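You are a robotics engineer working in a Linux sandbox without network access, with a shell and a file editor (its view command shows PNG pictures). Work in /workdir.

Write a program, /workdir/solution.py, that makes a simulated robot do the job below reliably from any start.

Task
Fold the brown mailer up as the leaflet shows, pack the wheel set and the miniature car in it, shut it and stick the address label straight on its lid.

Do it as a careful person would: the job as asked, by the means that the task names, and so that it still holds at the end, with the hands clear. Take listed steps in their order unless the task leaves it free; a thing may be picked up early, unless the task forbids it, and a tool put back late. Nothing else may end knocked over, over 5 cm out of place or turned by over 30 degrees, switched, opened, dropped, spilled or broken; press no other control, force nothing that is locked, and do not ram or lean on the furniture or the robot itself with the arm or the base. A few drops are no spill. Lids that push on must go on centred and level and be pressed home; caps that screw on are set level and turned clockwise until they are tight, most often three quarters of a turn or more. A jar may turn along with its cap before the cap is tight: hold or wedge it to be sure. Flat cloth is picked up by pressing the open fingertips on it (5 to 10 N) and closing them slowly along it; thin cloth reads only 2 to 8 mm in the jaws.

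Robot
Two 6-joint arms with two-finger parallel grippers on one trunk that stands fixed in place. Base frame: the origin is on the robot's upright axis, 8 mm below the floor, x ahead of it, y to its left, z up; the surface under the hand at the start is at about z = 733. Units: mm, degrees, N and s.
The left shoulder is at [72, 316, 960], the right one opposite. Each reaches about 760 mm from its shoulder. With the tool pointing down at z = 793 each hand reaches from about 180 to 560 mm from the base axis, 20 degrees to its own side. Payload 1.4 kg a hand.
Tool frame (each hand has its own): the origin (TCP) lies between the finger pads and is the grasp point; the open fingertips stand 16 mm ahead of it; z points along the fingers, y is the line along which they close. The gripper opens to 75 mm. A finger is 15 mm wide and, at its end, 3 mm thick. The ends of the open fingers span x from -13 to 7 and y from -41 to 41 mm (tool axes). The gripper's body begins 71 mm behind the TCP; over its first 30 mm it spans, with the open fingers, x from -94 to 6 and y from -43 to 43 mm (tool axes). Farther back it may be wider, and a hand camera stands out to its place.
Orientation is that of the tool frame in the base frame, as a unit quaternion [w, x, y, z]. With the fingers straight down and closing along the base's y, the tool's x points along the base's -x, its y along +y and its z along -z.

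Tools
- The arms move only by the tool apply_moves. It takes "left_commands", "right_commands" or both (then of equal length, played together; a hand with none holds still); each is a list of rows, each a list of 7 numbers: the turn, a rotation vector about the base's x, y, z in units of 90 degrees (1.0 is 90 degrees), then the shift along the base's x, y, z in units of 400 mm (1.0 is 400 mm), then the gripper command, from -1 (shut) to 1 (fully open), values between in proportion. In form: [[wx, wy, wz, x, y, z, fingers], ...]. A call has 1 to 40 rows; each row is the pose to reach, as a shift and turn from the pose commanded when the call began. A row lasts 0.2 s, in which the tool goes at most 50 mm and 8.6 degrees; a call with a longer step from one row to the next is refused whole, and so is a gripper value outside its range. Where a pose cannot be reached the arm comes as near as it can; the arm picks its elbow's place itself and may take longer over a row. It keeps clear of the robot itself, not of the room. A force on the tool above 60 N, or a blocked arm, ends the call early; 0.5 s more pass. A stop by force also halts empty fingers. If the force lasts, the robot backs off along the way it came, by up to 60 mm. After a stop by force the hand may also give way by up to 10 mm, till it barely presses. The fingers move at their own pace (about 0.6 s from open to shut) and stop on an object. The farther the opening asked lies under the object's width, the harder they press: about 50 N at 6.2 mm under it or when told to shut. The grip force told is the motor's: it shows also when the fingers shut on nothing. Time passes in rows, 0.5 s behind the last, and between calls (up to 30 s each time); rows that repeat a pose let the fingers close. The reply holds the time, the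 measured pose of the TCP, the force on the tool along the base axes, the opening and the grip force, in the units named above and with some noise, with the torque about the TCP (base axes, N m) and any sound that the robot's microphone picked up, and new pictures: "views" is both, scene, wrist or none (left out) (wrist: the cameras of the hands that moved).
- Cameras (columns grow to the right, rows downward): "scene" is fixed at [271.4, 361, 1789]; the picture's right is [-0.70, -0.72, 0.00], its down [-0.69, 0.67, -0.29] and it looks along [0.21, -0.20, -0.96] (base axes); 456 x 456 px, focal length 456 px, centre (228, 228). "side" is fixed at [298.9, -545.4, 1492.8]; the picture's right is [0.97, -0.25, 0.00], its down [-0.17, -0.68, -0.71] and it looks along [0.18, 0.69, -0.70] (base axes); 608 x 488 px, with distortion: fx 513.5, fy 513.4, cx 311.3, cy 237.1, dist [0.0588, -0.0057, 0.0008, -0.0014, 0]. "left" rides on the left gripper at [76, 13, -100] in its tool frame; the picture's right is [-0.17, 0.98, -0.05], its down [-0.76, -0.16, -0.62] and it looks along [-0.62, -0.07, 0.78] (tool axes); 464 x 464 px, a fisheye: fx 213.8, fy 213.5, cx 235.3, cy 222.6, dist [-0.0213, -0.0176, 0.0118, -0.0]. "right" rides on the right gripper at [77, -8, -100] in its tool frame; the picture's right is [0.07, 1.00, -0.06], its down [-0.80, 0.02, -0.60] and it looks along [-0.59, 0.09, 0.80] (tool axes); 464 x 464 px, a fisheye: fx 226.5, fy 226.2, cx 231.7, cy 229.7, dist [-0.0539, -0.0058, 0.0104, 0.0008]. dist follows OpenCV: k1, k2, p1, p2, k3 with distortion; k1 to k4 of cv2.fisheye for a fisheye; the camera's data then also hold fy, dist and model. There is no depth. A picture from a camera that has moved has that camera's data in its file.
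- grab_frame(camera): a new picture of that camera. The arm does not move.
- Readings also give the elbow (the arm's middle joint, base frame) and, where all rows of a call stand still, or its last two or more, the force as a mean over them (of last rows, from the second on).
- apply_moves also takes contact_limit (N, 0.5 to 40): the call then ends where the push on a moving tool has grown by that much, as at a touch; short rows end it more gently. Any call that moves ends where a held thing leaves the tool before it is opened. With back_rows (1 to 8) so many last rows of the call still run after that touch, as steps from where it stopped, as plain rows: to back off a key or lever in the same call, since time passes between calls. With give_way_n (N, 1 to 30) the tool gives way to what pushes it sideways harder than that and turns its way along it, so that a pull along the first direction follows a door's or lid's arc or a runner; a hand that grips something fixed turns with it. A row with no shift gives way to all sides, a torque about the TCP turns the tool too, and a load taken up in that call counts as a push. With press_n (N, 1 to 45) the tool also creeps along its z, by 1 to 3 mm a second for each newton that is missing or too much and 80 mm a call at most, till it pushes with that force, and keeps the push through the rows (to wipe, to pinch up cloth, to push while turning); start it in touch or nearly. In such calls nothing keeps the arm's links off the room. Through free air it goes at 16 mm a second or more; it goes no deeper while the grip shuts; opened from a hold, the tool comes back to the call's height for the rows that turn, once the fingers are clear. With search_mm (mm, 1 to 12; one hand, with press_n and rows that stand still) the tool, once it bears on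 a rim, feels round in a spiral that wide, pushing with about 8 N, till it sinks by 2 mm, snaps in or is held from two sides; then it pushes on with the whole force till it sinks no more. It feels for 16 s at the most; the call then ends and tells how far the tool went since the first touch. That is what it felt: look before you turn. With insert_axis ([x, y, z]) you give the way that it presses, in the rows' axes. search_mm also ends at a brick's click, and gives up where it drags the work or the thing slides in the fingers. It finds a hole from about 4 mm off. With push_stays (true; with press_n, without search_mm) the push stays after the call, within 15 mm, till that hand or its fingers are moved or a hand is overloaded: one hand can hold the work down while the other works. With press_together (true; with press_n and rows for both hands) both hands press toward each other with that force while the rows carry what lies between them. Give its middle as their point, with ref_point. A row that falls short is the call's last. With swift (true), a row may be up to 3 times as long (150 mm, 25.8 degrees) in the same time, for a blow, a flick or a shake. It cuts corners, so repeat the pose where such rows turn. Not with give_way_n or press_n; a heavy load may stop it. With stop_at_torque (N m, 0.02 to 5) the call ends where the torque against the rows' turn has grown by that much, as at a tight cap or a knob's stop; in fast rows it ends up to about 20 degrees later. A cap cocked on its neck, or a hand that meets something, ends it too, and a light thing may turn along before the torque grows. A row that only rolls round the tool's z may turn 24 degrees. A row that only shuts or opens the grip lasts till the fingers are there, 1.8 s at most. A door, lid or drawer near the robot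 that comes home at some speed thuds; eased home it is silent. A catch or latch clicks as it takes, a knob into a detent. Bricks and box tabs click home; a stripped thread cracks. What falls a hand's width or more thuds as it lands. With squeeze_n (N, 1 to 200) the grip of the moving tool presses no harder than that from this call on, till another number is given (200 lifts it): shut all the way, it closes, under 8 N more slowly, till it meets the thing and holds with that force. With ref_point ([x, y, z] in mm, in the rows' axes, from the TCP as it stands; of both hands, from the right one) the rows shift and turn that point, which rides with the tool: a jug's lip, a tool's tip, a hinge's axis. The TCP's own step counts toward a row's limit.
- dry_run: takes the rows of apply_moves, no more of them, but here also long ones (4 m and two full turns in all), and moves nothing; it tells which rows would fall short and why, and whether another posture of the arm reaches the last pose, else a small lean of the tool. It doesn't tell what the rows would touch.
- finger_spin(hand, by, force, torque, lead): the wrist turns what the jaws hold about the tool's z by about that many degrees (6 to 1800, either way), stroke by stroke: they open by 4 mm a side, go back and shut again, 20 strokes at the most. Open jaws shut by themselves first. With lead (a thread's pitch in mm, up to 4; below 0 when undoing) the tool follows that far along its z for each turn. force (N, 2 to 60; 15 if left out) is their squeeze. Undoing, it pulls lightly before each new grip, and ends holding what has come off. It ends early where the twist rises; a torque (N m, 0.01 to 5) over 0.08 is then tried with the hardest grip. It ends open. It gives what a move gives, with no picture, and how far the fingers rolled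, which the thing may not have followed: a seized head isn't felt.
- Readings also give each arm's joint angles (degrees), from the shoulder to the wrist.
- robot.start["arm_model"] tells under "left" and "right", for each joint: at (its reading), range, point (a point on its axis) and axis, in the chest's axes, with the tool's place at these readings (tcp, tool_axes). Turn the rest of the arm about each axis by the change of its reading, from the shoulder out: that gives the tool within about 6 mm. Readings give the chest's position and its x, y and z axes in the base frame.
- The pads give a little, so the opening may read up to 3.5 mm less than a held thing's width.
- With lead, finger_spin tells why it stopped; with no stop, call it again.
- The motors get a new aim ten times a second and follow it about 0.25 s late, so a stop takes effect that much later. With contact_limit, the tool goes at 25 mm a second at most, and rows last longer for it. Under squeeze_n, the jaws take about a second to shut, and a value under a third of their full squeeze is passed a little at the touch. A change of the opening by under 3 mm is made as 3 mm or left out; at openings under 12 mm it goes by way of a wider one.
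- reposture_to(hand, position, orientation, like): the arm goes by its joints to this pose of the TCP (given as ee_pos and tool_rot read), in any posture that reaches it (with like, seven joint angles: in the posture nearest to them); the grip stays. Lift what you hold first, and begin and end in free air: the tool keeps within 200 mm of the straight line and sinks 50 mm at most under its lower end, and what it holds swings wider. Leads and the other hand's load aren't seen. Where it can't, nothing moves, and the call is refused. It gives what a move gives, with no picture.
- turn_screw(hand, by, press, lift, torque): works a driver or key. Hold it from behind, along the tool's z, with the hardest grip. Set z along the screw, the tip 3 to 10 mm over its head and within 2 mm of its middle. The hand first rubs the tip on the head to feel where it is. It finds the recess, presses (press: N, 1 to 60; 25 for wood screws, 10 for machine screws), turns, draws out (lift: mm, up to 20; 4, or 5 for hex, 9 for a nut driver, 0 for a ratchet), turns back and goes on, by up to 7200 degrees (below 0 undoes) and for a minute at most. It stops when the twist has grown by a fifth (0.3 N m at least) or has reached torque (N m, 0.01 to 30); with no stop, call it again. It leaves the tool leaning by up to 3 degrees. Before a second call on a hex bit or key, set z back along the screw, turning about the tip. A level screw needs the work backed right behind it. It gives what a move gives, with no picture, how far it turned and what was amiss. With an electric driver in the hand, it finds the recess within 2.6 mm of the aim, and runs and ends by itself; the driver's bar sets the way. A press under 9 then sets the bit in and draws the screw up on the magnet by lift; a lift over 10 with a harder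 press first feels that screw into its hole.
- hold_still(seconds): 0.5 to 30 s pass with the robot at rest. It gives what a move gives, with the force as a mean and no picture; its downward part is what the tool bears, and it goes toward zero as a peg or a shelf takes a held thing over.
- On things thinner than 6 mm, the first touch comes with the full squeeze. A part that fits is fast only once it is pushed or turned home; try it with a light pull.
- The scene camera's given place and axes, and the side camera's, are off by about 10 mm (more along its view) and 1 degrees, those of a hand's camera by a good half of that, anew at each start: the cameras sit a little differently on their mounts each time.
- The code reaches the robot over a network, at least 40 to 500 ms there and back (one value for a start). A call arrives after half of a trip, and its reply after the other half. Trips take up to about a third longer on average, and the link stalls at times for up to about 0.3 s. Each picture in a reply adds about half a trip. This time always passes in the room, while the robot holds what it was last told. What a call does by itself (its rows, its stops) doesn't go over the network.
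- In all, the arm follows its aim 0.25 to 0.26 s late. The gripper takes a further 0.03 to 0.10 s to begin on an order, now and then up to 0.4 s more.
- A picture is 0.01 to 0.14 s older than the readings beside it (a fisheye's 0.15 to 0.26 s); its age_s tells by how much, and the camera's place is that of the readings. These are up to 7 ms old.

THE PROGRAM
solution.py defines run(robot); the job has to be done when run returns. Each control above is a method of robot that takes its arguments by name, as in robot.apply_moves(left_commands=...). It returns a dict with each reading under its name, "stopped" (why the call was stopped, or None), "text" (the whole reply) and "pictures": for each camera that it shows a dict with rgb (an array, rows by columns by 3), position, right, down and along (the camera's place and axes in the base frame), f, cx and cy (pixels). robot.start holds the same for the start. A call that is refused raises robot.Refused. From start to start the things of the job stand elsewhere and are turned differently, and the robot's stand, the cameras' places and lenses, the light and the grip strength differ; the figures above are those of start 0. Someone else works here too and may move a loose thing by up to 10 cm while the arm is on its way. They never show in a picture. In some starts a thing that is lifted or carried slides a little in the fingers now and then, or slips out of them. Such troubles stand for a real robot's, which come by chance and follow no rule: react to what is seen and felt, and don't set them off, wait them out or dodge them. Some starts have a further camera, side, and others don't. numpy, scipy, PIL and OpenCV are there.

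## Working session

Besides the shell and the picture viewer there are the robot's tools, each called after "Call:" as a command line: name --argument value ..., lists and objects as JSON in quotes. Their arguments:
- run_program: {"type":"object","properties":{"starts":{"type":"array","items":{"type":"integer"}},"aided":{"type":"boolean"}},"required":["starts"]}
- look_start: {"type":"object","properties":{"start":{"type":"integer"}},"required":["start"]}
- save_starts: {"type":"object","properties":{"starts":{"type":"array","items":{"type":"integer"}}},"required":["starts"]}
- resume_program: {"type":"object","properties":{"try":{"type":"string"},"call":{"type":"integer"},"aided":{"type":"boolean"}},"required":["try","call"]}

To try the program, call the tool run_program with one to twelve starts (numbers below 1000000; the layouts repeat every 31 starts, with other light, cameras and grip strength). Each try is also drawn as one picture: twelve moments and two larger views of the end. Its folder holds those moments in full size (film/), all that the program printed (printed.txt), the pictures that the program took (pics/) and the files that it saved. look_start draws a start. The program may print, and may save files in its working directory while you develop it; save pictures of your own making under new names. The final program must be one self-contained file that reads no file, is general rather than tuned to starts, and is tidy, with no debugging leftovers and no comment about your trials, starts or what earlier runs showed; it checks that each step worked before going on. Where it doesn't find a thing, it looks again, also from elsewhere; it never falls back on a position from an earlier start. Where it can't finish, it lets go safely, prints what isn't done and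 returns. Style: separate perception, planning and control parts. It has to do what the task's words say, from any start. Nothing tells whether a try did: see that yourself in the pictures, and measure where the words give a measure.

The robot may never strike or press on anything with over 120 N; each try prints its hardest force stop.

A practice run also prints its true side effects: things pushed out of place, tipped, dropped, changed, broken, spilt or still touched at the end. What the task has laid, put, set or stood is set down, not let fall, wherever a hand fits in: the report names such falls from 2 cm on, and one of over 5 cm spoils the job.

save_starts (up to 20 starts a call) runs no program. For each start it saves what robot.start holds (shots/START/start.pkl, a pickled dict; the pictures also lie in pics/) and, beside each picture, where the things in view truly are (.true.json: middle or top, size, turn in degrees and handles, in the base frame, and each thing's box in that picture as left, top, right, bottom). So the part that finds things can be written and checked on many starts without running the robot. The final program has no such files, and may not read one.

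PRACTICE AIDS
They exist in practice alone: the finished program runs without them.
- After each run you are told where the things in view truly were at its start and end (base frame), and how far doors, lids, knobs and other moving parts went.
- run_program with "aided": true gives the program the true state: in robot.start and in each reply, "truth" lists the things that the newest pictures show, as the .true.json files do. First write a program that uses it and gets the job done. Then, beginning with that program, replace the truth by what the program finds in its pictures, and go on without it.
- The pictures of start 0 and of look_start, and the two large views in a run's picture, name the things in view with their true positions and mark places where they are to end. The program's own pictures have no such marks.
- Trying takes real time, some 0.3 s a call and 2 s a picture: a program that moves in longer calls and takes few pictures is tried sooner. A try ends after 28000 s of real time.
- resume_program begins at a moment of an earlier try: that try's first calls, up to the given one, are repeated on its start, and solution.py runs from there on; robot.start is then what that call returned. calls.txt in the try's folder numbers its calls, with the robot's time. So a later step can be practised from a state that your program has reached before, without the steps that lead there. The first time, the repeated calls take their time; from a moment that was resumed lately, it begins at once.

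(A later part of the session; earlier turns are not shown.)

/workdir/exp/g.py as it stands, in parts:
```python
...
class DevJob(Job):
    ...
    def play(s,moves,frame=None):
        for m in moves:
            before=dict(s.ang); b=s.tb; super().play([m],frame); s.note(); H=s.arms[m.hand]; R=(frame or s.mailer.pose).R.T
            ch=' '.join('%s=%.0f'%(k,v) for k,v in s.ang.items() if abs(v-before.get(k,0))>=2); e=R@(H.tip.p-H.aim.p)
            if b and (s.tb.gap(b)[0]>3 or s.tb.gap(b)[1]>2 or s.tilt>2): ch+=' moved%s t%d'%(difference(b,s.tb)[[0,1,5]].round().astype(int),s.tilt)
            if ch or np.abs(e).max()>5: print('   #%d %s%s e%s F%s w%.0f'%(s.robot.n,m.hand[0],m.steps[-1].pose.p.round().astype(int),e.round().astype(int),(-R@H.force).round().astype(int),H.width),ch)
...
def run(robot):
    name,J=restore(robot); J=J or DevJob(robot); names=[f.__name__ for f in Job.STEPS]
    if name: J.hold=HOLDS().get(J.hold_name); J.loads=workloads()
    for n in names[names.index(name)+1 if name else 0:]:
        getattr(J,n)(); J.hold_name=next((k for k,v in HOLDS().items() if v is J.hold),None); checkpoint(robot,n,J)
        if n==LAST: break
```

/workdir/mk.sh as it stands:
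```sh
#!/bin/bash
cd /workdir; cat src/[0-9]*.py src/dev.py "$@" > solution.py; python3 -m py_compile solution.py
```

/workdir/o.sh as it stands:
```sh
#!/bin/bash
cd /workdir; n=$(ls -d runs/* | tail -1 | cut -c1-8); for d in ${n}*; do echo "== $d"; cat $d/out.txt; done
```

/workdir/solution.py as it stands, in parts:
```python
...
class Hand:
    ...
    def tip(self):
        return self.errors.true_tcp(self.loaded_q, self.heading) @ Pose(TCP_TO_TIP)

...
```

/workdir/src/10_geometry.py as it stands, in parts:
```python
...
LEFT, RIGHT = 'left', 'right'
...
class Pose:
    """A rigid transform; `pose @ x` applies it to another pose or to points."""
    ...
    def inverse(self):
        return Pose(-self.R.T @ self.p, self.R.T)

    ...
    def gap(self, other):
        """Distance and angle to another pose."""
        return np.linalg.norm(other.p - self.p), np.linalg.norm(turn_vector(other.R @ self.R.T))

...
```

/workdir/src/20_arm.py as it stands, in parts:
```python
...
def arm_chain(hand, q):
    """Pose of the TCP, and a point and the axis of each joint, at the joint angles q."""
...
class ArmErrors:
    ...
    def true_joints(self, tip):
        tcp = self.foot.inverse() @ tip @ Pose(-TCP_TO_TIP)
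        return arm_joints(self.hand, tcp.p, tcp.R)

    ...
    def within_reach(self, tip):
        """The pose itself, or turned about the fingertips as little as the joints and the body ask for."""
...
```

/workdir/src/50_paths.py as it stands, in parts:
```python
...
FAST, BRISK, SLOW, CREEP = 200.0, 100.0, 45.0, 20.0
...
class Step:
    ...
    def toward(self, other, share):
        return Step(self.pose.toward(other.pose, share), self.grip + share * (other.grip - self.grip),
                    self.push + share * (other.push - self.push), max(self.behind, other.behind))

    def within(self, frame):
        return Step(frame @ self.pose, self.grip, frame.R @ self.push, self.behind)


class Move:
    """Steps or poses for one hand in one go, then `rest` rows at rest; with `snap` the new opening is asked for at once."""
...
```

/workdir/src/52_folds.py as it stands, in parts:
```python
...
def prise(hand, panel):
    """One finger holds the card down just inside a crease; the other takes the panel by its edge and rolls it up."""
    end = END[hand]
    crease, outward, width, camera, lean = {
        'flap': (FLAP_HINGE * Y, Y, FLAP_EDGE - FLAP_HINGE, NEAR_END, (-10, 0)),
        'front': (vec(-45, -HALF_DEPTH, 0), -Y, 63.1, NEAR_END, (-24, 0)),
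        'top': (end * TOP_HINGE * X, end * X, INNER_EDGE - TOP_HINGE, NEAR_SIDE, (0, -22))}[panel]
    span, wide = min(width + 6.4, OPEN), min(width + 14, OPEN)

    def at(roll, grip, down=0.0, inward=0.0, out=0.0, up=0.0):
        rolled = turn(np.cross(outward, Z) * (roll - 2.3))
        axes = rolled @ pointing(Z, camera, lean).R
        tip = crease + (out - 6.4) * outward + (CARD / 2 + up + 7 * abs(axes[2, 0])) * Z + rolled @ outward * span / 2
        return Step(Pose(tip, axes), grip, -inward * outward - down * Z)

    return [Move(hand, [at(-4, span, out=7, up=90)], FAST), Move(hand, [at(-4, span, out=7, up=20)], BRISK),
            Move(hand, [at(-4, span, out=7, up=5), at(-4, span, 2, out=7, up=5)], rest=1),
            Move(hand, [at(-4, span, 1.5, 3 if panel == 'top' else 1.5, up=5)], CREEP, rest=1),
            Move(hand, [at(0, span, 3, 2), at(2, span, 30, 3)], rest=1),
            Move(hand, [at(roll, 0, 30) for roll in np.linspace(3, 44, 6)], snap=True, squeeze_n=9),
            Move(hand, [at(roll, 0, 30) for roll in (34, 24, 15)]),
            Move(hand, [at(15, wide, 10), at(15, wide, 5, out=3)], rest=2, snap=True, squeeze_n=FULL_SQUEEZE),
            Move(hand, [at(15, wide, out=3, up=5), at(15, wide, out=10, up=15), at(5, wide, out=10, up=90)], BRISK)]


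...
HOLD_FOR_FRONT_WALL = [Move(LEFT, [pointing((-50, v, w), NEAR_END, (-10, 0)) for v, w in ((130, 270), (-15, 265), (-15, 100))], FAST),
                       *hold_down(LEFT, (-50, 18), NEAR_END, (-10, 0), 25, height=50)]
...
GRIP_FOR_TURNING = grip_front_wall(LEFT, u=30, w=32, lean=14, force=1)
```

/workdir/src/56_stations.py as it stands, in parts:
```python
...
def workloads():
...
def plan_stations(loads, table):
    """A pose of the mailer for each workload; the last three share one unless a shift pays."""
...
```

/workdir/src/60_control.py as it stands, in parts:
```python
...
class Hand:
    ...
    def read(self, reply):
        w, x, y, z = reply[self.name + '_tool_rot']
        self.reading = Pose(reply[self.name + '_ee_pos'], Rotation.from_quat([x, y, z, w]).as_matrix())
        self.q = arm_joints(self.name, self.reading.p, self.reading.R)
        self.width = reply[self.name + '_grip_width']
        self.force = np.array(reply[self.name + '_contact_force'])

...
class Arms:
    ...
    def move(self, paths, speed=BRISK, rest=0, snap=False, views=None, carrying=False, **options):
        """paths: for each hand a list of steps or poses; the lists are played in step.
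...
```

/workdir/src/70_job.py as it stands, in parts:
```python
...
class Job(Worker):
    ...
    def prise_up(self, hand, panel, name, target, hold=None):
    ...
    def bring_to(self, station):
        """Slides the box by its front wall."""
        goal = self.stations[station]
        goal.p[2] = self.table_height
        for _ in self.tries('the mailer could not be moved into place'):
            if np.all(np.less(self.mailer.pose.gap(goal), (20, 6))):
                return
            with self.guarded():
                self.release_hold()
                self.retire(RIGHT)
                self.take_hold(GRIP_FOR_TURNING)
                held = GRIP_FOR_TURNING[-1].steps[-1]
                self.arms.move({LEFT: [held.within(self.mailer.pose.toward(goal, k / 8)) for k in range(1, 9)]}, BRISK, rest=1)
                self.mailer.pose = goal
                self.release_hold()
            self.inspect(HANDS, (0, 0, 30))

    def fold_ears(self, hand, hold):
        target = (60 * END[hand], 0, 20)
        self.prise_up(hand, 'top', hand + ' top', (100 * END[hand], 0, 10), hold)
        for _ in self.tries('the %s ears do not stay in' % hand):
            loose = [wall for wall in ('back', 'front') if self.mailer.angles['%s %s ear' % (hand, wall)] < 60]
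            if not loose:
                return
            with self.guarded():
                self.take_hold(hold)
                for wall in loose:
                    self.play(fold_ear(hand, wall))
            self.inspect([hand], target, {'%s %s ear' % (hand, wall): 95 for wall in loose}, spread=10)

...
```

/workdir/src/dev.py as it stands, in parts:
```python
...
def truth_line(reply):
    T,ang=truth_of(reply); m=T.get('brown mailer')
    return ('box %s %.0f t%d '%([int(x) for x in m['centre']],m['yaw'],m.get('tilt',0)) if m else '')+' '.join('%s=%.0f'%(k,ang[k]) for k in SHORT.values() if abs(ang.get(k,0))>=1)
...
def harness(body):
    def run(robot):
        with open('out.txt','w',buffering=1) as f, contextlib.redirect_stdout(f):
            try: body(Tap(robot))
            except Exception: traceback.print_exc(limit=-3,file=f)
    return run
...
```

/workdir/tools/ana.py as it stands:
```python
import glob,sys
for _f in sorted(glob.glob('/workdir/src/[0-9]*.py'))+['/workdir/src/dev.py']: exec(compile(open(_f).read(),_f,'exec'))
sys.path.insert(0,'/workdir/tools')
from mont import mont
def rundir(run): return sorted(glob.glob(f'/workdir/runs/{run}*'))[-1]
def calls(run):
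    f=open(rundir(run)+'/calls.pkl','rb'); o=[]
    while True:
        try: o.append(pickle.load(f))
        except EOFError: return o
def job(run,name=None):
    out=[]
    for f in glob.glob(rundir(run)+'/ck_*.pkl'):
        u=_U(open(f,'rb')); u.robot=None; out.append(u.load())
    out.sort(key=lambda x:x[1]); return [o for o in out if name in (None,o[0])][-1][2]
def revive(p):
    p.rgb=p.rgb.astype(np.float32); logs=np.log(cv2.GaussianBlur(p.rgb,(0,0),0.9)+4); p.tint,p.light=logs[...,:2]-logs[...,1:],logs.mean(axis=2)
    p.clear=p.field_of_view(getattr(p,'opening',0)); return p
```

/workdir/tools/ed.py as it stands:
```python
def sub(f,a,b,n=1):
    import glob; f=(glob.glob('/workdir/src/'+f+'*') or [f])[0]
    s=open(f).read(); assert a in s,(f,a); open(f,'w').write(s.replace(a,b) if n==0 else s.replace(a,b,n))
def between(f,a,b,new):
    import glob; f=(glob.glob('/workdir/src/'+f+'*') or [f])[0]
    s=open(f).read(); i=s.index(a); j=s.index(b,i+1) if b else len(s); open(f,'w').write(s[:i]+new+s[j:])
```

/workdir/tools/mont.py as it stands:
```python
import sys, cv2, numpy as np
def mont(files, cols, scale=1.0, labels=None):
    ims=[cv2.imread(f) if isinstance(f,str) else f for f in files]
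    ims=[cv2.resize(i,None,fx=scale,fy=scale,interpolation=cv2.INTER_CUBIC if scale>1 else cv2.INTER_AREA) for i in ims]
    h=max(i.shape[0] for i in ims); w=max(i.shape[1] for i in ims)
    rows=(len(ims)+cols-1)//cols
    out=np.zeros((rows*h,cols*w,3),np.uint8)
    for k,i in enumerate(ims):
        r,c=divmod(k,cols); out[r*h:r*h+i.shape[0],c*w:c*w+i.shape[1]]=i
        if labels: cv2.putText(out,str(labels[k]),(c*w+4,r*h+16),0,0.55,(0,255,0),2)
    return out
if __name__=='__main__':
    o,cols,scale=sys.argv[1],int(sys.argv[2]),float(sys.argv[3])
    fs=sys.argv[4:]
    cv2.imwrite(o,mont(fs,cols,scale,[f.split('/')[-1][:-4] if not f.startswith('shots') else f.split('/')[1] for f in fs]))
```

```bash
cd /workdir && python3 - <<'EOF'
exec(open('tools/ed.py').read())
sub('exp/g.py',"J.loads=workloads()\n","J.loads=workloads()\n    if name=='survey': J.stations=plan_stations(J.loads,J.table)\n")
sub('src/dev.py',"traceback.print_exc(limit=-3,file=f)","print(*[l.strip()[:150] for l in traceback.format_exc(limit=-3,chain=False).split('\\n')[1:] if l.strip(' ~^') and not l.startswith('    ')],sep=' | ')")
EOF
./mk.sh exp/g.py
```

```text
(no output)
```

Call:
resume_program --try "061_start4" --call 20 --aided true

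```text
start 4: the program ran to its end; ended at 412 s after 160 calls; force stops 0; side effects: swap box right side is still touched; swap box right inner is still touched; picture: runs/065_start4/film.png
truly, at the start (base frame, mm): brown mailer middle [443.0, -83.0, 720.0], turned 84.0 degrees; wheel set middle [380.0, 141.0, 727.0], turned -25.0 degrees; brown mailer inside top [439.0, -83.0, 722.0], turned 84.0 degrees; miniature car middle [541.0, 326.0, 728.0], turned 157.0 degrees; address label middle [382.0, -356.0, 794.0], turned -125.0 degrees; brown mailer left lid wing middle [264.0, -165.0, 720.0], turned to 0.0 degrees (shut 90.0, open 0.0); brown mailer left back ear middle [348.0, -182.0, 720.0], turned to 0.0 degrees (shut 90.0, open 0.0); brown mailer lid middle [275.0, -65.0, 720.0], turned to -0.0 degrees (shut 90.0, open 0.0); brown mailer back wall middle [358.0, -74.0, 720.0], turned to -0.0 degrees (shut 90.0, open 0.0); brown mailer right lid wing middle [286.0, 35.0, 720.0], turned to 0.0 degrees (shut 90.0, open 0.0); brown mailer left outer wall middle [430.0, -203.0, 720.0], turned to -0.0 degrees (shut 90.0, open 0.0); brown mailer tuck flap middle [196.0, -56.0, 720.0], turned to -0.0 degrees (shut 90.0, open 0.0); brown mailer left wall top middle [426.0, -237.0, 720.0], turned to 0.0 degrees (shut 90.0, open 0.0); brown mailer left inner wall middle [422.0, -271.0, 720.0], turned to 0.0 degrees (shut 90.0, open 0.0); brown mailer right back ear middle [372.0, 34.0, 720.0], turned to 0.0 degrees (shut 90.0, open 0.0); label feeder middle [417.0, -381.0, 756.0], turned -125.0 degrees
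truly, at the end (base frame, mm): brown mailer middle [423.0, 36.0, 720.0], turned -90.0 degrees; wheel set middle [626.0, 186.0, 727.0], turned -11.0 degrees; brown mailer inside top [427.0, 36.0, 722.0], turned -90.0 degrees; miniature car middle [541.0, 326.0, 728.0], turned 157.0 degrees; address label middle [382.0, -356.0, 794.0], turned -125.0 degrees; brown mailer right wall top middle [423.0, -119.0, 720.0], turned to -0.1 degrees (shut 90.0, open 0.0); brown mailer right outer wall middle [423.0, -84.0, 720.0], turned to -0.0 degrees (shut 90.0, open 0.0); brown mailer right inner wall middle [423.0, -153.0, 720.0], turned to 0.2 degrees (shut 90.0, open 0.0); brown mailer right front ear middle [362.0, -72.0, 750.0], turned to -12.7 degrees (shut 90.0, open 0.0); brown mailer right back ear middle [492.0, -71.0, 747.0], turned to -18.3 degrees (shut 90.0, open 0.0); brown mailer right lid wing middle [510.0, -64.0, 830.0], turned to 0.0 degrees (shut 90.0, open 0.0); brown mailer front wall middle [367.0, 36.0, 751.0], turned to 85.3 degrees (shut 90.0, open 0.0); brown mailer back wall middle [485.0, 36.0, 751.0], turned to 73.7 degrees (shut 90.0, open 0.0); brown mailer left inner wall middle [422.0, 209.0, 748.0], turned to 62.2 degrees (shut 90.0, open 0.0); brown mailer left lid wing middle [509.0, 137.0, 830.0], turned to 0.1 degrees (shut 90.0, open 0.0); brown mailer left front ear middle [361.0, 144.0, 750.0], turned to -12.7 degrees (shut 90.0, open 0.0)
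truly, parts that move: brown mailer left lid wing turns from 90 (shut) to 0 (open) degrees: 0 at the start, 0 to 0.1 on the way, 0.1 at the end; brown mailer left back ear turns from 90 (shut) to 0 (open) degrees: 0 at the start, -40.7 to 0 on the way, -18.3 at the end; brown mailer lid turns from 90 (shut) to 0 (open) degrees: -0 at the start, -2.7 to 3.7 on the way, -1.2 at the end; brown mailer back wall turns from 90 (shut) to 0 (open) degrees: -0 at the start, -0 to 150.2 on the way, 73.7 at the end; brown mailer right lid wing turns from 90 (shut) to 0 (open) degrees: 0 at the start, 0 to 0.1 on the way, 0 at the end; brown mailer left outer wall turns from 90 (shut) to 0 (open) degrees: -0 at the start, -0.1 to -0 on the way, -0 at the end; brown mailer tuck flap turns from 90 (shut) to 0 (open) degrees: -0 at the start, -57.6 to 45.1 on the way, -14.8 at the end; brown mailer left wall top turns from 90 (shut) to 0 (open) degrees: 0 at the start, -0.1 to 8 on the way, 0.7 at the end
```

```bash
cd /workdir && ./o.sh | cut -c1-200
```

```text
== runs/065_start4
resumed survey 061_start4 0.20
 #22 wheel [371. 144.] 156 [69. 44.] err [-1.1  1.5] 1
 #32 wheel [618. 188.] 170 [73. 42.] err [0.1 0.6] 1
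 #33 fit 357/396 [ 0.   0.6 -0. ]
calibration 6 26
blank [420.7   0.1 722.8] 12 off [-7.7  2.3  2.5] 0.5
calibration 20 72
blank [420.6  -0.8 720.9] 12 off [-7.8  1.4  0.6] 0.5
== checkpoint slide_blank call 69 t=186
 #71 fit 233/232 [1.  1.3 0.2]
   #77 l[  0 237  23] e[-2 -2  0] F[ -2  -2 -31] w57 flap=45
   #78 l[  0 244  10] e[-4 -2 -1] F[ -2  -2 -29] w58 flap=14
 #81 fit 209/212 [1.5 2.5 0.3] flap=9(14)
 #83 fit 202/208 [-0.6  0.2  0.2]
   #89 r[-45 -73  27] e[-3  2 -4] F[  0   3 -34] w65 F=45
   #90 r[-45 -81  12] e[-6  3 -5] F[  0   2 -32] w68 F=13
 #93 fit 191/204 [ 0.6  0.1 -0. ] F=12(13)
== checkpoint prise_edges call 93 t=233
 #98 fit 183/204 [1.7 1.6 0. ]
   #100 l[-30 248  33] e[-1  3 -3] F[ 0 -1 -1] w22 lid=2 flap=22
   #101 l[-30 253  26] e[ 0 -4  4] F[ 2  2 -1] w2 flap=32
   #103 l[-30 -66 148] e[-4  2  3] F[-3 -1  0] w2 B=135 flap=-58
   #104 l[-30  90 205] e[-2 -4 -3] F[1 2 2] w2 B=80 flap=-2
   #105 l[-30  90 205] e[ 2  0 -2] F[ 0  0 -1] w50 B=76 flap=-14
   #113 l[-20  22  31] e[-1  1  1] F[ 2 -5 -4] w0 B=136
   #114 l[-20  14  25] e[-1  1 -1] F[  1  -6 -15] w0 lbe=-41 lid=-3 B=150 rbe=-41
   #115 l[-20  80  39] e[0 0 0] F[-1 -1 -1] w0 lbe=-18 lid=-1 B=87 rbe=-18
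 #119 fit 198/315 [ 1.   0.5 -0.3] B=82(87) lid=-3(-1) flap=13(-14) lbe=-17(-18) rbe=-16(-18)
== checkpoint fold_back_wall call 120 t=296
   #124 l[-50  18  11] e[-1  1  1] F[ 1 -1 -2] w0 B=84
   #128 r[ 45 -22  31] e[ 2 -3 -1] F[-2  4 -4] w0 F=135
   #129 r[ 45 -14  25] e[ 3 -4 -1] F[  0   7 -15] w0 rfe=-29 F=147 lfe=-29
   #130 r[ 45 -80  39] e[ 0 -1  1] F[ 6 -1 -2] w0 rfe=-13 F=85 lfe=-13
 #132 fit 194/233 [-0.8 -1.8  0.1] F=103(85) lfe=-21(-13) rfe=-17(-13)
== checkpoint fold_front_wall call 132 t=326
   #138 l[-30 -54  32] e[-1  1 -1] F[ 1  0 -1] w2 F=91
 #143 fit 254/393 [-1.  -0.2 -0.2]
   #145 r[150 -15  84] e[0 2 1] F[-1  1 -1] w40 B=74
 #148 fit 178/247 [ 0.5  0.6 -0.3]
   #153 l[-182    0    4] e[-2 -6 -5] F[  8   0 -30] w74 
   #154 l[-173    0   28] e[ 2 -3 -4] F[  2   1 -32] w66 lI=49
   #155 l[-182    0   12] e[-2 -7 -5] F[  3   0 -30] w65 lI=15
 #158 fit 153/237 [ 0.1  0.9 -0.1] lT=13(1) lI=0(15)
 #159 fit 161/248 [ 0.2  0.4 -0.2]
   #164 l[-182    0    4] e[-1 -5 -4] F[  8   0 -29] w74 
   #165 l[-173    0   28] e[ 3 -3 -5] F[  4   2 -31] w62 lI=61
   #166 l[-182    0   12] e[-1 -7 -5] F[  3  -1 -29] w62 lI=28
 #169 fit 158/247 [-0.3  0.2 -0.1] lT=10(0) lI=17(28)
 #170 fit 156/245 [-0.1  0.2 -0.1]
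   #175 l[-182    0    4] e[ 1 -6 -4] F[  7  -1 -30] w74 
   #176 l[-173    0   28] e[ 19  -3 -18] F[ -2   0 -27] w18 lT=8 lI=109
   #177 l[-182    0   12] e[25 -5 -8] F[ -2  -1 -27] w6 lT=-0 lI=101
   #178 l[-185    0   12] e[-2 -4  1] F[ 1  0 -8] w75 lI=62
 #180 fit 154/242 [ 0.4  0.6 -0.3] lT=18(1) lI=30(62)
File "solution.py", line 1803, in fold_ears | File "solution.py", line 1744, in prise_up | File "solution.py", line 1526, in tries | <run_path>.Failure: the left top could not be bent up
```

```bash
cd /workdir && grep -n -A14 "def span_lift" exp/lib*.py | cut -c1-260; cat exp/e29.py exp/e30.py | cut -c1-260
```

```text
exp/lib.py:15:def span_lift(L,h,o,e,x_dir,top=45,F=30,sq=11,side=(0,0,0),R=63,grab=5):
exp/lib.py-16-    o=vec(*o); e=vec(*e); a=(75-R)/2
exp/lib.py-17-    def T(roll,grip,F=0,w=0):
exp/lib.py-18-        Rr=turn(np.cross(e,Z)*(roll-2.3)); Rm=Rr@tool(Z,x_dir,side).R
exp/lib.py-19-        return Step(Pose(o-a*e+(1.5+w+7*abs(Rm[2,0]))*Z+Rr@e*(grip or R+grab)/2,Rm),grip,(0,0,-F))
exp/lib.py-20-    L.mv(h,[T(0,75,w=40)],FAST); L.mv(h,[T(0,75),T(0,75,12)],SLOW,rest=1)
exp/lib.py-21-    L.mv(h,[T(0,R+grab,12)],SLOW,'shut',rest=2); L.arms[h].step.grip=0
exp/lib.py-22-    L.mv(h,[T(r,0,F) for r in np.linspace(3,top,6)],SLOW,'rolled',squeeze_n=sq)
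exp/lib.py-23-    L.mv(h,[T(r,0,F) for r in np.linspace(top,top*.35,4)[1:]],SLOW); t=L.at(h); L.arms[h].step.grip=L.arms[h].width
exp/lib.py-24-    L.mv(h,[Step(t,R+grab+1,-10*Z),Step(t.shifted(e*3),75,-5*Z)],SLOW,rest=2,squeeze_n=200); L.mv(h,[t.shifted(e*3+5*Z),t.shifted(e*10+15*Z),t.shifted(e*10+45*Z)],BRISK,'off')
exp/lib.py-25-
exp/lib.py-26-def wall(o,e,klen=170,x_dir=(-1,0,0),side=(0,0,0)):
exp/lib.py-27-    def S(a,r,lean,f=1,s=1): F=spring(klen,a,r)*s*f; return lifter(o,e,x_dir,lean,side)(r*cos(a)+s*4*sin(a),r*sin(a)-s*3*cos(a),-F*sin(a),F*cos(a))
exp/lib.py-28-    return S
exp/lib.py-29-def down(p,camera,lean=(0,0)): return tool(p,(camera[0],camera[1],0),np.cross(Z,(lean[0],lean[1],0)))
def palm2(L): pass
def shift(L):
    L.arms[RIGHT].take_reading_as_aim()
    L.up(RIGHT,90); L.mv(RIGHT,[down((190,-30,110),(0,-1),(10,-20))],FAST)
    h=LEFT; t=down((-85,-5,35),(0,-1),(0,-25)); L.mv(h,[Step(t,30),Step(t,0)],BRISK,rest=3,squeeze_n=25)
    b0=L.box; goal=level_pose(420,70,L.z,-90); L.arms.move({h:[goal@t]},BRISK,rest=1); L.see(); L.mv(h,[Step(t,0,-12*Z)],SLOW,'held'); L.see()
def lift_r(L): top_lift(L,RIGHT)
def ears_r(L): ear(L,RIGHT,1); ear(L,RIGHT,-1)
def v_r(L): L.mv(RIGHT,[down((200,-20,100),(0,-1),(30,-20))],FAST); to_v(L,RIGHT)
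def finish_r(L): finish(L,RIGHT)
run=stages(palm2,shift,lift_r,ears_r,v_r,finish_r)
def ears_r(L): pass
def v_r(L): L.mv(RIGHT,[down((200,-20,100),(0,-1),(30,-20))],FAST); roll_in(L,RIGHT)
def lock_r(L): lock(L,RIGHT)
def clear(L):
    a=L.at(LEFT); L.mv(LEFT,[a,Step(a,30)],SLOW,rest=2,squeeze_n=200)
    for h in HANDS:
        g=-SIDE[h]; L.mv(h,[down((g*80,-10,40),(0,-1),(0,-25)),down((g*85,-25,90),(0,-1),(0,-25)),down((g*170,-40,130),(0,-1),(0,-15))],BRISK,'free',rest=2)
        L.arms[h].in_doubt=True; L.arms.settle(h); L.show('settled',h); a=L.at(h)
        L.mv(h,[a.shifted((10,10,20)),a],BRISK,'+',rest=2); L.mv(h,[a.shifted((-10,-10,-20)),a],BRISK,'-',rest=2,views='wrist')
    L.robot.grab_frame(camera='side')
run=stages(ears_r,v_r,clear)
```

```bash
cd /workdir && python3 - <<'EOF'
exec(open('/workdir/tools/ana.py').read())
C=calls('065')
for i in range(131-20,147-20): print(i+20,truth_line(C[i][2]))
EOF
```

```text
131 box [429, 0, 720] 12 t0 B=83 F=85 lbe=-18 lfe=-13 rbe=-18
132 box [429, 0, 720] 12 t0 B=83 F=85 lbe=-18 lfe=-13 rbe=-18
133 box [429, 0, 720] 12 t0 B=83 F=85 lbe=-18 lfe=-13 rbe=-18
134 box [429, 0, 720] 12 t0 B=83 F=85 flap=-14 lbe=-18 lfe=-13
135 box [429, 0, 720] 12 t0 B=83 F=85 flap=-14 lbe=-18 lfe=-13
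136 box [429, 0, 720] 12 t0 B=83 F=85 flap=-14 lbe=-18 lfe=-13 rfe=-13
137 box [429, 0, 720] 12 t0 B=83 F=85 lbe=-18 lfe=-13 rfe=-13
138 box [429, 0, 720] 12 t0 B=82 F=91 lbe=-18 lfe=-13 rfe=-13
139 box [429, 0, 720] 12 t0 B=82 F=91 lbe=-18 lfe=-13 rfe=-13
140 box [423, 36, 720] -90 t0 B=74 F=93 lid=-1 lbe=-18 lfe=-13 rfe=-13
141 box [423, 36, 720] -90 t0 B=74 F=85 lid=-1 lbe=-18 lfe=-13 rfe=-13
142 box [423, 36, 720] -90 t0 B=74 F=85 lid=-1 flap=-15 lbe=-18 lfe=-13 rfe=-13
143 box [423, 36, 720] -90 t0 F=85 lid=-1 flap=-15 lbe=-18 lfe=-13 rbe=-18 rfe=-13
144 box [423, 36, 720] -90 t0 F=85 lid=-1 flap=-15 lbe=-18 lfe=-13 rfe=-13
145 box [423, 36, 720] -90 t0 B=74 F=85 lid=-1 lfe=-13 rbe=-18 rfe=-13
146 box [423, 36, 720] -90 t0 B=74 F=85 lfe=-13 rbe=-18 rfe=-13
```

```bash
cd /workdir && grep -h -A12 "def top_lift" exp/*.py | tail -14 | cut -c1-260; ls runs/065_start4/film runs/065_start4/pics | tr '\n' ' ' | cut -c1-1500
```

```text
def top_lift(L,h,top=42,F=30,sq=9):
    g=-SIDE[h]; e=vec(g,0,0); side=np.cross(Z,(0,-22,0))
    def T(roll,grip,f=(0,0),du=0,w=0):
        Rr=turn(np.cross(e,Z)*(roll-2.3)); Rm=Rr@tool(Z,(0,-1,0),side).R
        return Step(Pose(vec(0,0,1.5+w+7*abs(Rm[2,0]))+(145+du)*e+Rr@e*37.5,Rm),grip,(g*f[0],0,f[1]))
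    L.mv(h,[T(-4,75,du=7,w=40)],FAST); L.mv(h,[T(-4,75,du=7,w=5),T(-4,75,(0,-2),du=7,w=5)],SLOW,'down',rest=1)
    L.mv(h,[T(-4,75,(-3,-1.5),w=5)],CREEP,'edge',rest=1)
    L.mv(h,[T(0,75,(-3,-3)),T(2,75,(-3,-F))],SLOW,'press',rest=1); L.arms[h].step.grip=0
    L.mv(h,[T(r,0,(0,-F)) for r in np.linspace(3,top,6)],SLOW,'rolled',squeeze_n=sq)
    L.mv(h,[T(r,0,(0,-F)) for r in np.linspace(top,top*.35,4)[1:]],SLOW); t=L.at(h); L.arms[h].step.grip=L.arms[h].width
    L.mv(h,[Step(t,75,-10*Z),Step(t.shifted(e*3),75,-5*Z)],SLOW,rest=2,squeeze_n=200); L.mv(h,[t.shifted(e*3+5*Z),t.shifted(e*10+15*Z),t.shifted(e*10+45*Z)],BRISK,'off')
def finish(L,h):
    S,AB,Q=roll_tools(h)
runs/065_start4/film: 00_53s.png 01_74s.png 02_98s.png 03_112s.png 04_135s.png 05_159s.png 06_191s.png 07_227s.png 08_270s.png 09_301s.png 10_359s.png 11_412s.png  runs/065_start4/pics: 031_right.json 031_right.png 034_left.json 034_left.png 047_left.json 047_left.png 048_left.json 048_left.png 048_right.json 048_right.png 059_right.json 059_right.png 060_right.json 060_right.png 061_right.json 061_right.png 064_left.json 064_left.png 066_left.json 066_left.png 067_left.json 067_left.png 070_right.json 070_right.png 071_right.json 071_right.png 073_right.json 073_right.png 074_right.json 074_right.png 075_right.json 075_right.png 077_right.json 077_right.png 078_right.json 078_right.png 079_right.json 079_right.png 081_right.json 081_right.png 082_right.json 082_right.png 085_left.json 085_left.png 086_left.json 086_left.png 087_left.json 087_left.png 089_left.json 089_left.png 090_left.json 090_left.png 091_left.json 091_left.png 092_left.json 092_left.png 094_left.json 094_left.png 095_left.json 095_left.png 096_left.json 096_left.png 098_left.json 098_left.png 110_left.json 110_left.png 112_right.json 112_right.png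 124_right.json 124_right.png 130_left.json 130_left.png 154_left.json 154_left.png 154_right.json 154_right.png 169_right.json 169_right.png 181_left.json 181_left.png 181_right.json 181_right.png 186_left.json 186_left.png 197_left.json 197_left.png 198_left.json 198_left.png 209_left.json 209_left.png 210_left.json 210_left.png 221_left.json 221_left.png 
```

View /workdir/runs/065_start4/film.png

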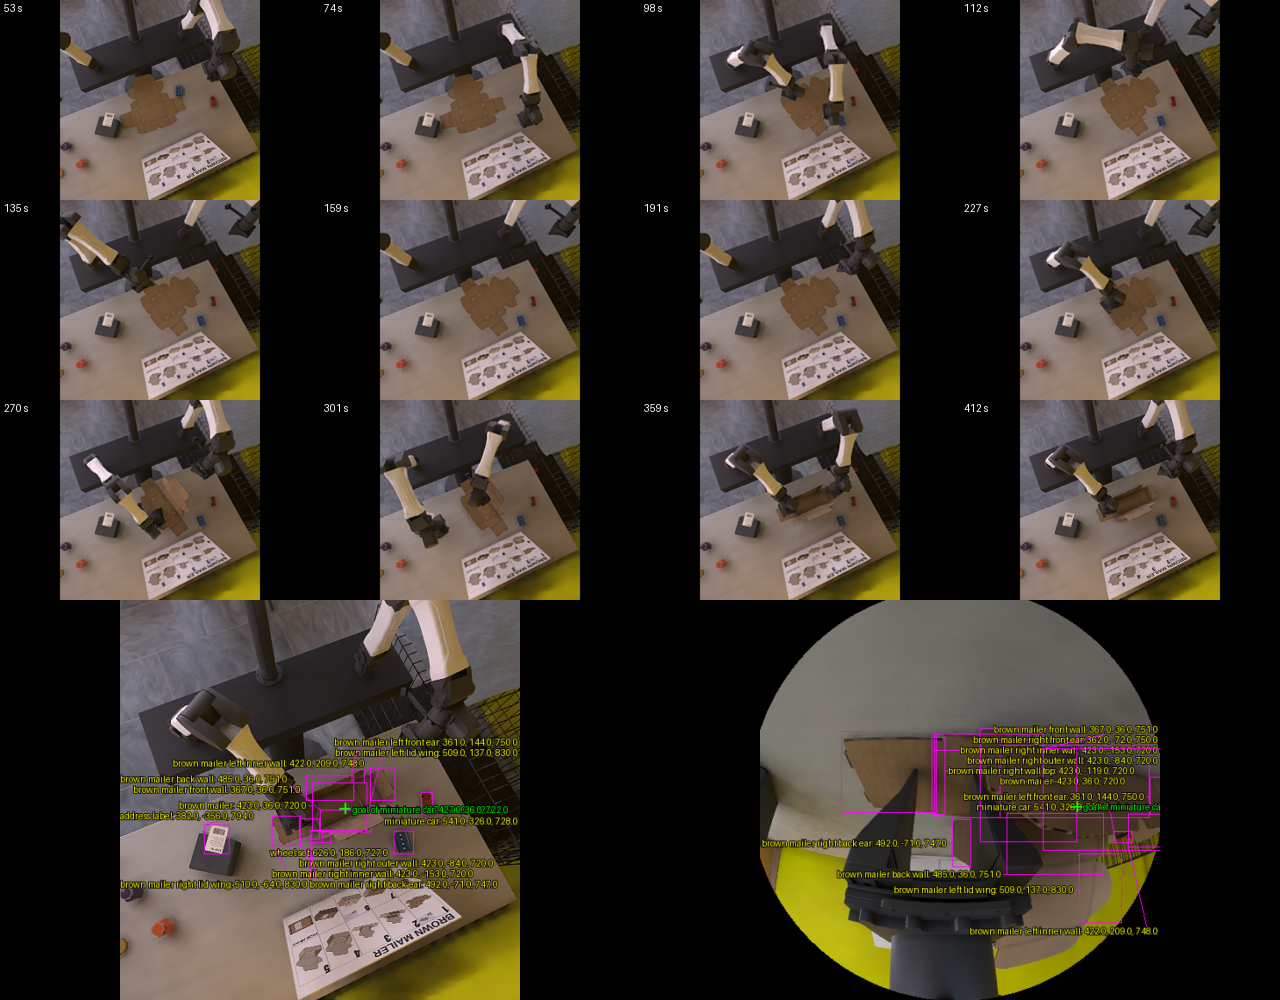

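```bash
cd /workdir && python3 - <<'EOF'
exec(open('/workdir/tools/ana.py').read())
J=job('065'); a=J.arms[LEFT].errors; held=GRIP_FOR_TURNING[-1].steps[-1]; goal=J.stations[LEFT]
for k in range(9):
    P=J.mailer.pose.toward(goal,k/8); tip=held.within(P).pose; t2=a.within_reach(tip); q=a.true_joints(t2); _,pts,_=arm_chain(LEFT,q)
    print(k,'%.0f'%tip.gap(t2)[1],q.round(),*(P.inverse()@pts[2:5]).round())
for st in HOLD_FOR_FRONT_WALL[0].steps+[HOLD_FOR_FRONT_WALL[-1].steps[-1]]:
    P=J.mailer.pose; tip=st.within(P).pose; t2=a.within_reach(tip); q=a.true_joints(t2); _,pts,_=arm_chain(LEFT,q)
    print('%.0f'%tip.gap(t2)[1],q.round(),*(P.inverse()@pts[2:5]).round())
EOF
python3 -c "
import sys; sys.path.insert(0,'tools')
import cv2,numpy as np
a=[cv2.resize(cv2.imread('runs/065_start4/film/%s.png'%n),None,fx=1.5,fy=1.5) for n in ('09_301s',)]+[cv2.resize(cv2.imread('runs/065_start4/pics/169_right.png'),(684,684))]
print([x.shape for x in a]); cv2.imwrite('v/a.png',np.hstack([x[:684] for x in a]))"
```

```text
[(600, 960, 3), (684, 684, 3)]Traceback (most recent call last):
  File "<stdin>", line 2, in <module>
  File "<string>", line 14, in job
  File "/workdir/src/dev.py", line 54, in persistent_load
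    def persistent_load(s,i): return s.robot if i=='robot' else globals()[i[4:]]
                                                                ~~~~~~~~~^^^^^^^
KeyError: 'DevJob'
Traceback (most recent call last):
  File "<string>", line 5, in <module>
    print([x.shape for x in a]); cv2.imwrite('v/a.png',np.hstack([x[:684] for x in a]))
                                                       ~~~~~~~~~^^^^^^^^^^^^^^^^^^^^^^
ValueError: all the input array dimensions except for the concatenation axis must match exactly, but along dimension 0, the array at index 0 has size 600 and the array at index 1 has size 684
```

View /workdir/v/a.png

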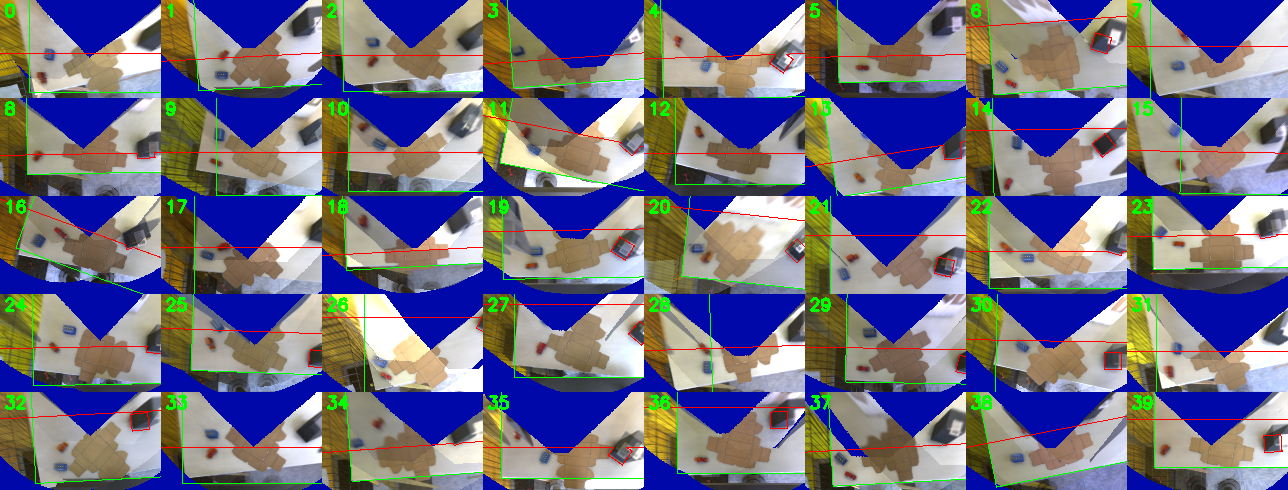

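```bash
cd /workdir && sed -i "s#+\['/workdir/src/dev.py'\]#+['/workdir/src/dev.py','/workdir/exp/g.py']#" tools/ana.py && cat tools/mont.py && python3 - <<'EOF'
exec(open('/workdir/tools/ana.py').read())
J=job('065'); a=J.arms[LEFT].errors; held=GRIP_FOR_TURNING[-1].steps[-1]; goal=J.stations[LEFT]
for k in range(9):
    P=J.mailer.pose.toward(goal,k/8); tip=held.within(P).pose; t2=a.within_reach(tip); q=a.true_joints(t2); _,pts,_=arm_chain(LEFT,q)
    print(k,'%.0f'%tip.gap(t2)[1],q.round(),*(P.inverse()@pts[2:5]).round())
for st in HOLD_FOR_FRONT_WALL[0].steps+[HOLD_FOR_FRONT_WALL[-1].steps[-1]]:
    P=J.mailer.pose; tip=st.within(P).pose; t2=a.within_reach(tip); q=a.true_joints(t2); _,pts,_=arm_chain(LEFT,q)
    print('%.0f'%tip.gap(t2)[1],q.round(),*(P.inverse()@pts[2:5]).round())
EOF
```

```text
import sys, cv2, numpy as np
def mont(files, cols, scale=1.0, labels=None):
    ims=[cv2.imread(f) if isinstance(f,str) else f for f in files]
    ims=[cv2.resize(i,None,fx=scale,fy=scale,interpolation=cv2.INTER_CUBIC if scale>1 else cv2.INTER_AREA) for i in ims]
    h=max(i.shape[0] for i in ims); w=max(i.shape[1] for i in ims)
    rows=(len(ims)+cols-1)//cols
    out=np.zeros((rows*h,cols*w,3),np.uint8)
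    for k,i in enumerate(ims):
        r,c=divmod(k,cols); out[r*h:r*h+i.shape[0],c*w:c*w+i.shape[1]]=i
        if labels: cv2.putText(out,str(labels[k]),(c*w+4,r*h+16),0,0.55,(0,255,0),2)
    return out
if __name__=='__main__':
    o,cols,scale=sys.argv[1],int(sys.argv[2]),float(sys.argv[3])
    fs=sys.argv[4:]
    cv2.imwrite(o,mont(fs,cols,scale,[f.split('/')[-1][:-4] if not f.startswith('shots') else f.split('/')[1] for f in fs]))
0 0 [ 46.  58.  67.  47. 100.  58.] [-160.  164.  380.] [-37. -37. 291.] [-31. -47. 218.]
1 0 [46. 53. 75. 40. 98. 45.] [-200.  127.  397.] [-41. -37. 290.] [-31. -47. 218.]
2 0 [46. 50. 83. 35. 95. 32.] [-231.   82.  410.] [-44. -38. 290.] [-31. -46. 218.]
3 0 [45. 46. 89. 31. 92. 19.] [-250.   30.  422.] [-47. -41. 290.] [-31. -46. 218.]
4 0 [44. 43. 95. 28. 89.  6.] [-256.  -25.  431.] [-49. -45. 290.] [-31. -46. 218.]
5 0 [43. 41. 99. 27. 85. -8.] [-249.  -81.  439.] [-48. -49. 290.] [-31. -46. 218.]
6 0 [ 41.  39. 102.  27.  82. -23.] [-228. -133.  444.] [-45. -52. 290.] [-32. -46. 218.]
7 0 [ 38.  38. 104.  29.  79. -38.] [-196. -178.  447.] [-41. -54. 291.] [-32. -46. 218.]
8 0 [ 36.  38. 104.  32.  77. -53.] [-153. -213.  447.] [-37. -53. 291.] [-32. -46. 218.]
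0 [31. 15. 80. 78. 96. 43.] [-221.  309.  494.] [-41. 136. 529.] [-35. 130. 456.]
5 [44. 41. 43. 86. 97. 56.] [-181.  210.  438.] [-51.  11. 523.] [-43.  -0. 450.]
0 [45. 46. 73. 56. 98. 57.] [-173.  196.  423.] [-40.  -9. 359.] [-37. -15. 286.]
0 [42. 50. 90. 35. 98. 55.] [-159.  191.  410.] [-42.  24. 262.] [-38.  18. 188.]
```

View /workdir/runs/065_start4/film/09_301s.png

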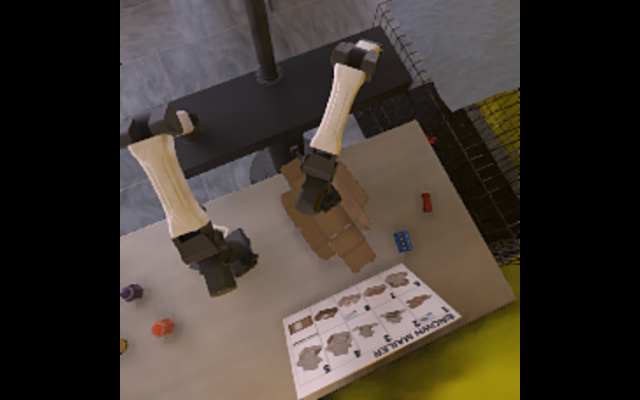

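```bash
cd /workdir && grep -h -E "rolled| off " runs/0[2-5]*/out.txt | grep -E "[lr][TI]=" | sed -E 's/box.*t[0-9]+ //; s/(B|F|lid|flap|[lr][bf]e|[lr]W)=[-0-9]+ ?//g' | tail -14; for r in 052 053; do cat runs/$r*/out.txt | sed -E 's/box.*t[0-9]+ //; s/(lid|flap|[lr]W|l[a-zA-Z]+)=[-0-9]+ ?//g' | cut -c1-150 | head -40; done
```

```text
#132 rolled r [119 107  95] e[0 0 0] F[ 1 -2 -1] w60 lO=90 lT=89 lI=92 
#135 off r [172  60  84] e[ 14 -12 -11] F[ 0 -3  2] w75 lO=90 lT=89 lI=92 
#141 off r [95  1 67] e[  1 -16  -9] F[ 1 -1  2] w0 lO=90 lT=88 lI=92 
#147 off r [ 95 -36  64] e[  2 -19 -12] F[0 1 2] w0 lO=90 lT=88 lI=93 
#132 rolled r [171  -4  24] e[-3 -4 -3] F[ -6   3 -32] w69 lO=90 lT=89 lI=91 rT=3 rI=46
#135 off r [191  -1  55] e[-1 -1 -2] F[ 0 -1  0] w75 lO=90 lT=89 lI=91 rI=15
#141 off r [94 18 75] e[ 0  1 -1] F[0 1 2] w0 lO=90 lT=89 lI=91 
#147 off r [ 93 -17  74] e[ 0  0 -2] F[-1  2  0] w0 lO=90 lT=89 lI=91 
#203 off l [-145  -62  197] e[ 0 -2 -1] F[-1 -1  1] w50 lT=88 rO=90 rT=90 rI=90 
#212 off l [-161   43  165] e[0 0 1] F[0 1 0] w65 lT=88 rO=90 rT=90 rI=90 
#226 off r [161  42 162] e[ 0  0 -2] F[ 1 -1  1] w65 lO=90 lT=94 lI=86 rT=86 
#202 off l [-144  -49  189] e[ 1  1 -2] F[ 0 -1  2] w50 lT=88 lI=91 rO=90 rT=79 rI=101 
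#209 off l [-160   43  172] e[ 1 -1  1] F[-1  1  1] w62 lO=90 lT=88 lI=91 rO=90 rT=78 rI=101 
#223 off r [160  45 170] e[-1  1 -1] F[0 1 1] w63 lO=90 lT=88 lI=91 rT=78 rI=101 
resumed ears_r 050_start8 0.10
#150 under r [219 -11   2] e[ 7 -3 -2] F[-4  3 -5] w0 B=87 F=88 rI=14
#151 up1 r [199  -5  22] e[ 5  3 -2] F[-1  0 -2] w0 B=88 F=88 rT=5 rI=30
#152 up r [100  -7 103] e[0 1 0] F[-1  0  2] w0 F=88 rfe=98 rO=70 rT=8 rI=34 
#153 V r [75 -6 34] e[3 2 0] F[-1  1 -2] w46 F=88 rbe=101 rfe=98 rO=91 rT=13 rI=118
== checkpoint v_r call 153 t=386
#154 STOPPED stopped in row 1 (right hand): the held thing left the tool; the commanded pose is now the measured one
#154 ['stopped in row 1 (right hand): the held thing left the tool; the commanded pose is now the measured one']
#156 flat r [80 -6 31] e[-5  2 11] F[-1  2 -3] w19 F=88 rbe=90 rfe=90 rO=90 rT=27 rI=134
#157 leant r [82  7 28] e[  2 -21   2] F[-2  8 -9] w19 F=88 rbe=90 rfe=90 rO=90 rT=36 rI=130
#158 shut r [85 11 26] e[  0 -17   0] F[-2  6 -6] w9 F=88 rbe=90 rfe=90 rO=90 rT=54 rI=125
#159 sq r [85 11 27] e[ -1 -17   5] F[ -4   9 -10] w9 F=88 rbe=90 rfe=90 rO=90 rT=57 rI=122
#160 F12 r [83 11 28] e[ -3 -17  11] F[ -5  14 -29] w9 F=88 rbe=90 rfe=90 rO=90 rT=58 rI=121
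#161 F20 r [83 11 24] e[ -2 -17   7] F[ -5  15 -35] w9 F=89 rbe=90 rfe=90 rO=90 rT=59 rI=120
#162 F26 r [84 10 23] e[ -1 -18   6] F[ -5  15 -40] w9 F=89 rbe=90 rfe=90 rO=90 rT=59 rI=120
#163 F32 r [84 10 23] e[ -1 -18   6] F[ -6  19 -46] w9 F=89 rbe=90 rfe=90 rO=90 rT=60 rI=120
#164 STOPPED stopped in row 4 (right hand): the force on the tool passed its limit at 82 N (the readings are from after the stop); the commanded pose 
#164 ['stopped in row 4 (right hand): the force on the tool passed its limit at 82 N (the readings are from after the stop); the commanded pose is now
#164 F38 r [82 13 15] e[0 0 0] F[-1  1 -6] w10 F=89 rbe=90 rfe=90 rO=90 rT=59 rI=120
#165 open r [80 15 14] e[  4 -13  -6] F[-1  2 -4] w30 F=89 rbe=89 rfe=89 rO=89 rT=51 rI=113
== checkpoint lock_r call 165 t=408
#167 free l [-169  -41  128] e[ 1 -1 -2] F[-1 -2  0] w30 B=88 F=89 rbe=89 rfe=89 rO=89 rT=51 rI=113 
#168 settled l [-170  -40  130] e[0 0 0] F[-1 -1  0] w30 B=88 F=89 rbe=89 rfe=89 rO=89 rT=51 rI=113 
#169 + l [-170  -41  128] e[ 0 -1 -2] F[-1 -1  0] w30 B=88 F=89 rbe=89 rfe=89 rO=89 rT=50 rI=113 
#170 - l [-169  -40  129] e[ 1  0 -1] F[1 1 1] w30 B=88 F=89 rbe=89 rfe=89 rO=89 rT=50 rI=113 
#171 free r [181 -53 117] e[ 11 -13 -13] F[ 1 -1  1] w30 B=88 F=89 rbe=89 rfe=89 rO=89 rT=42 rI=116 
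#172 settled r [174 -46 125] e[ 4 -6 -5] F[ 1 -2  0] w30 B=88 F=89 rbe=89 rfe=89 rO=89 rT=42 rI=116 
#173 + r [172 -43 129] e[ 2 -3 -1] F[-1  1  0] w30 B=88 F=89 rbe=89 rfe=89 rO=89 rT=42 rI=116 
#174 - r [172 -43 127] e[ 2 -3 -3] F[0 0 0] w30 B=88 F=89 rbe=89 rfe=89 rO=89 rT=42 rI=116 
== checkpoint clear call 174 t=427
resumed ears_r 050_start8 0.10
#151 up r [100  31 106] e[0 1 3] F[-1  0  2] w0 F=88 rbe=101 rO=72 rT=8 rI=33 
#152 V r [81 34 30] e[5 4 2] F[ 1 -1 -1] w37 rbe=94 rfe=94 rO=89 rT=68 rI=80 
#153 flat r [84 32 23] e[-1  2  3] F[-2  0 -4] w10 F=88 rbe=90 rfe=90 rO=90 rT=69 rI=110
#154 shut r [85 32 22] e[-1  2  2] F[-1  2 -4] w9 F=88 rbe=90 rfe=90 rO=90 rT=71 rI=109
#155 sq r [84 33 23] e[-2  3  3] F[ -1   1 -13] w9 F=88 rbe=90 rfe=90 rO=90 rT=71 rI=109
#156 F20 r [84 33 23] e[-2  3  3] F[ -1   1 -20] w9 F=88 rbe=90 rfe=90 rO=90 rT=71 rI=109
#157 F26 r [87 32 19] e[ 1  2 -1] F[ -1   2 -25] w9 F=88 rbe=90 rfe=90 rO=90 rT=72 rI=108
#158 F32 r [87 32 19] e[ 1  2 -1] F[ -1   5 -31] w9 F=88 rbe=90 rfe=90 rO=90 rT=73 rI=107
#159 F36 r [86 32 19] e[ 1  2 -1] F[  0   3 -32] w9 F=88 rbe=90 rfe=90 rO=90 rT=76 rI=105
#160 ['heard: click, click']
#160 F40 r [86 33 19] e[ 0  3 -1] F[  2   1 -36] w9 F=88 rbe=90 rfe=90 rO=90 rT=80 rI=101
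#161 STOPPED stopped in row 9 (right hand): the arm was blocked; the commanded pose is now the measured one
#161 ['stopped in row 9 (right hand): the arm was blocked; the commanded pose is now the measured one']
#161 F44 r [87 34 21] e[0 0 0] F[-1  0 -8] w9 F=88 rbe=90 rfe=90 rO=90 rT=80 rI=100
#162 open r [80 28 16] e[ 9 -2 -4] F[-2  0 -3] w40 B=88 rbe=90 rfe=90 rO=90 rT=79 rI=101
== checkpoint v_r call 162 t=411
#164 free l [-168  -43  127] e[ 2 -3 -3] F[-1  1  0] w30 B=89 F=89 rbe=90 rfe=90 rO=90 rT=79 rI=101 
#165 settled l [-169  -41  129] e[ 1 -1 -1] F[ 0 -2  1] w30 B=89 F=89 rbe=90 rfe=90 rO=90 rT=79 rI=101 
#166 + l [-169  -40  130] e[1 0 0] F[-1 -1 -1] w30 B=89 F=89 rbe=90 rfe=90 rO=90 rT=79 rI=101 
#167 - l [-171  -41  128] e[-1 -1 -2] F[0 1 1] w30 B=89 F=89 rbe=90 rfe=90 rO=90 rT=79 rI=101 
#168 free r [178 -51 114] e[  8 -11 -16] F[1 0 1] w40 rbe=90 rfe=90 rO=90 rT=79 rI=101 
#169 settled r [171 -43 126] e[ 1 -3 -4] F[ 1 -2  1] w40 rbe=90 rfe=90 rO=90 rT=79 rI=101 
#170 + r [170 -39 130] e[0 1 0] F[-1  0 -1] w40 rbe=90 rfe=90 rO=90 rT=79 rI=101 
#171 - r [171 -40 128] e[ 1  0 -2] F[0 1 1] w40 rbe=90 rfe=90 rO=90 rT=79 rI=101 
== checkpoint clear call 171 t=429
```

```bash
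cd /workdir && python3 - <<'EOF'
exec(open('tools/ed.py').read())
sub('70_',"hand + ' top', (100","hand + ' inner', (100")
sub('70_',"self.prise_up(hand, 'top',","self.prise_up(hand, 'inner',")
sub('52_',"'top': (end * TOP","'inner': (end * TOP")
sub('52_',"panel == 'top'","panel == 'inner'")
sub('70_',"""                self.arms.move({LEFT: [held.within(self.mailer.pose.toward(goal, k / 8)) for k in range(1, 9)]}, BRISK, rest=1)
""","""                self.play([Move(LEFT, [held.within(self.mailer.pose.toward(goal, k / 8))]) for k in range(1, 9)], Pose())
""")
EOF
./mk.sh exp/g.py
```

```text
(no output)
```

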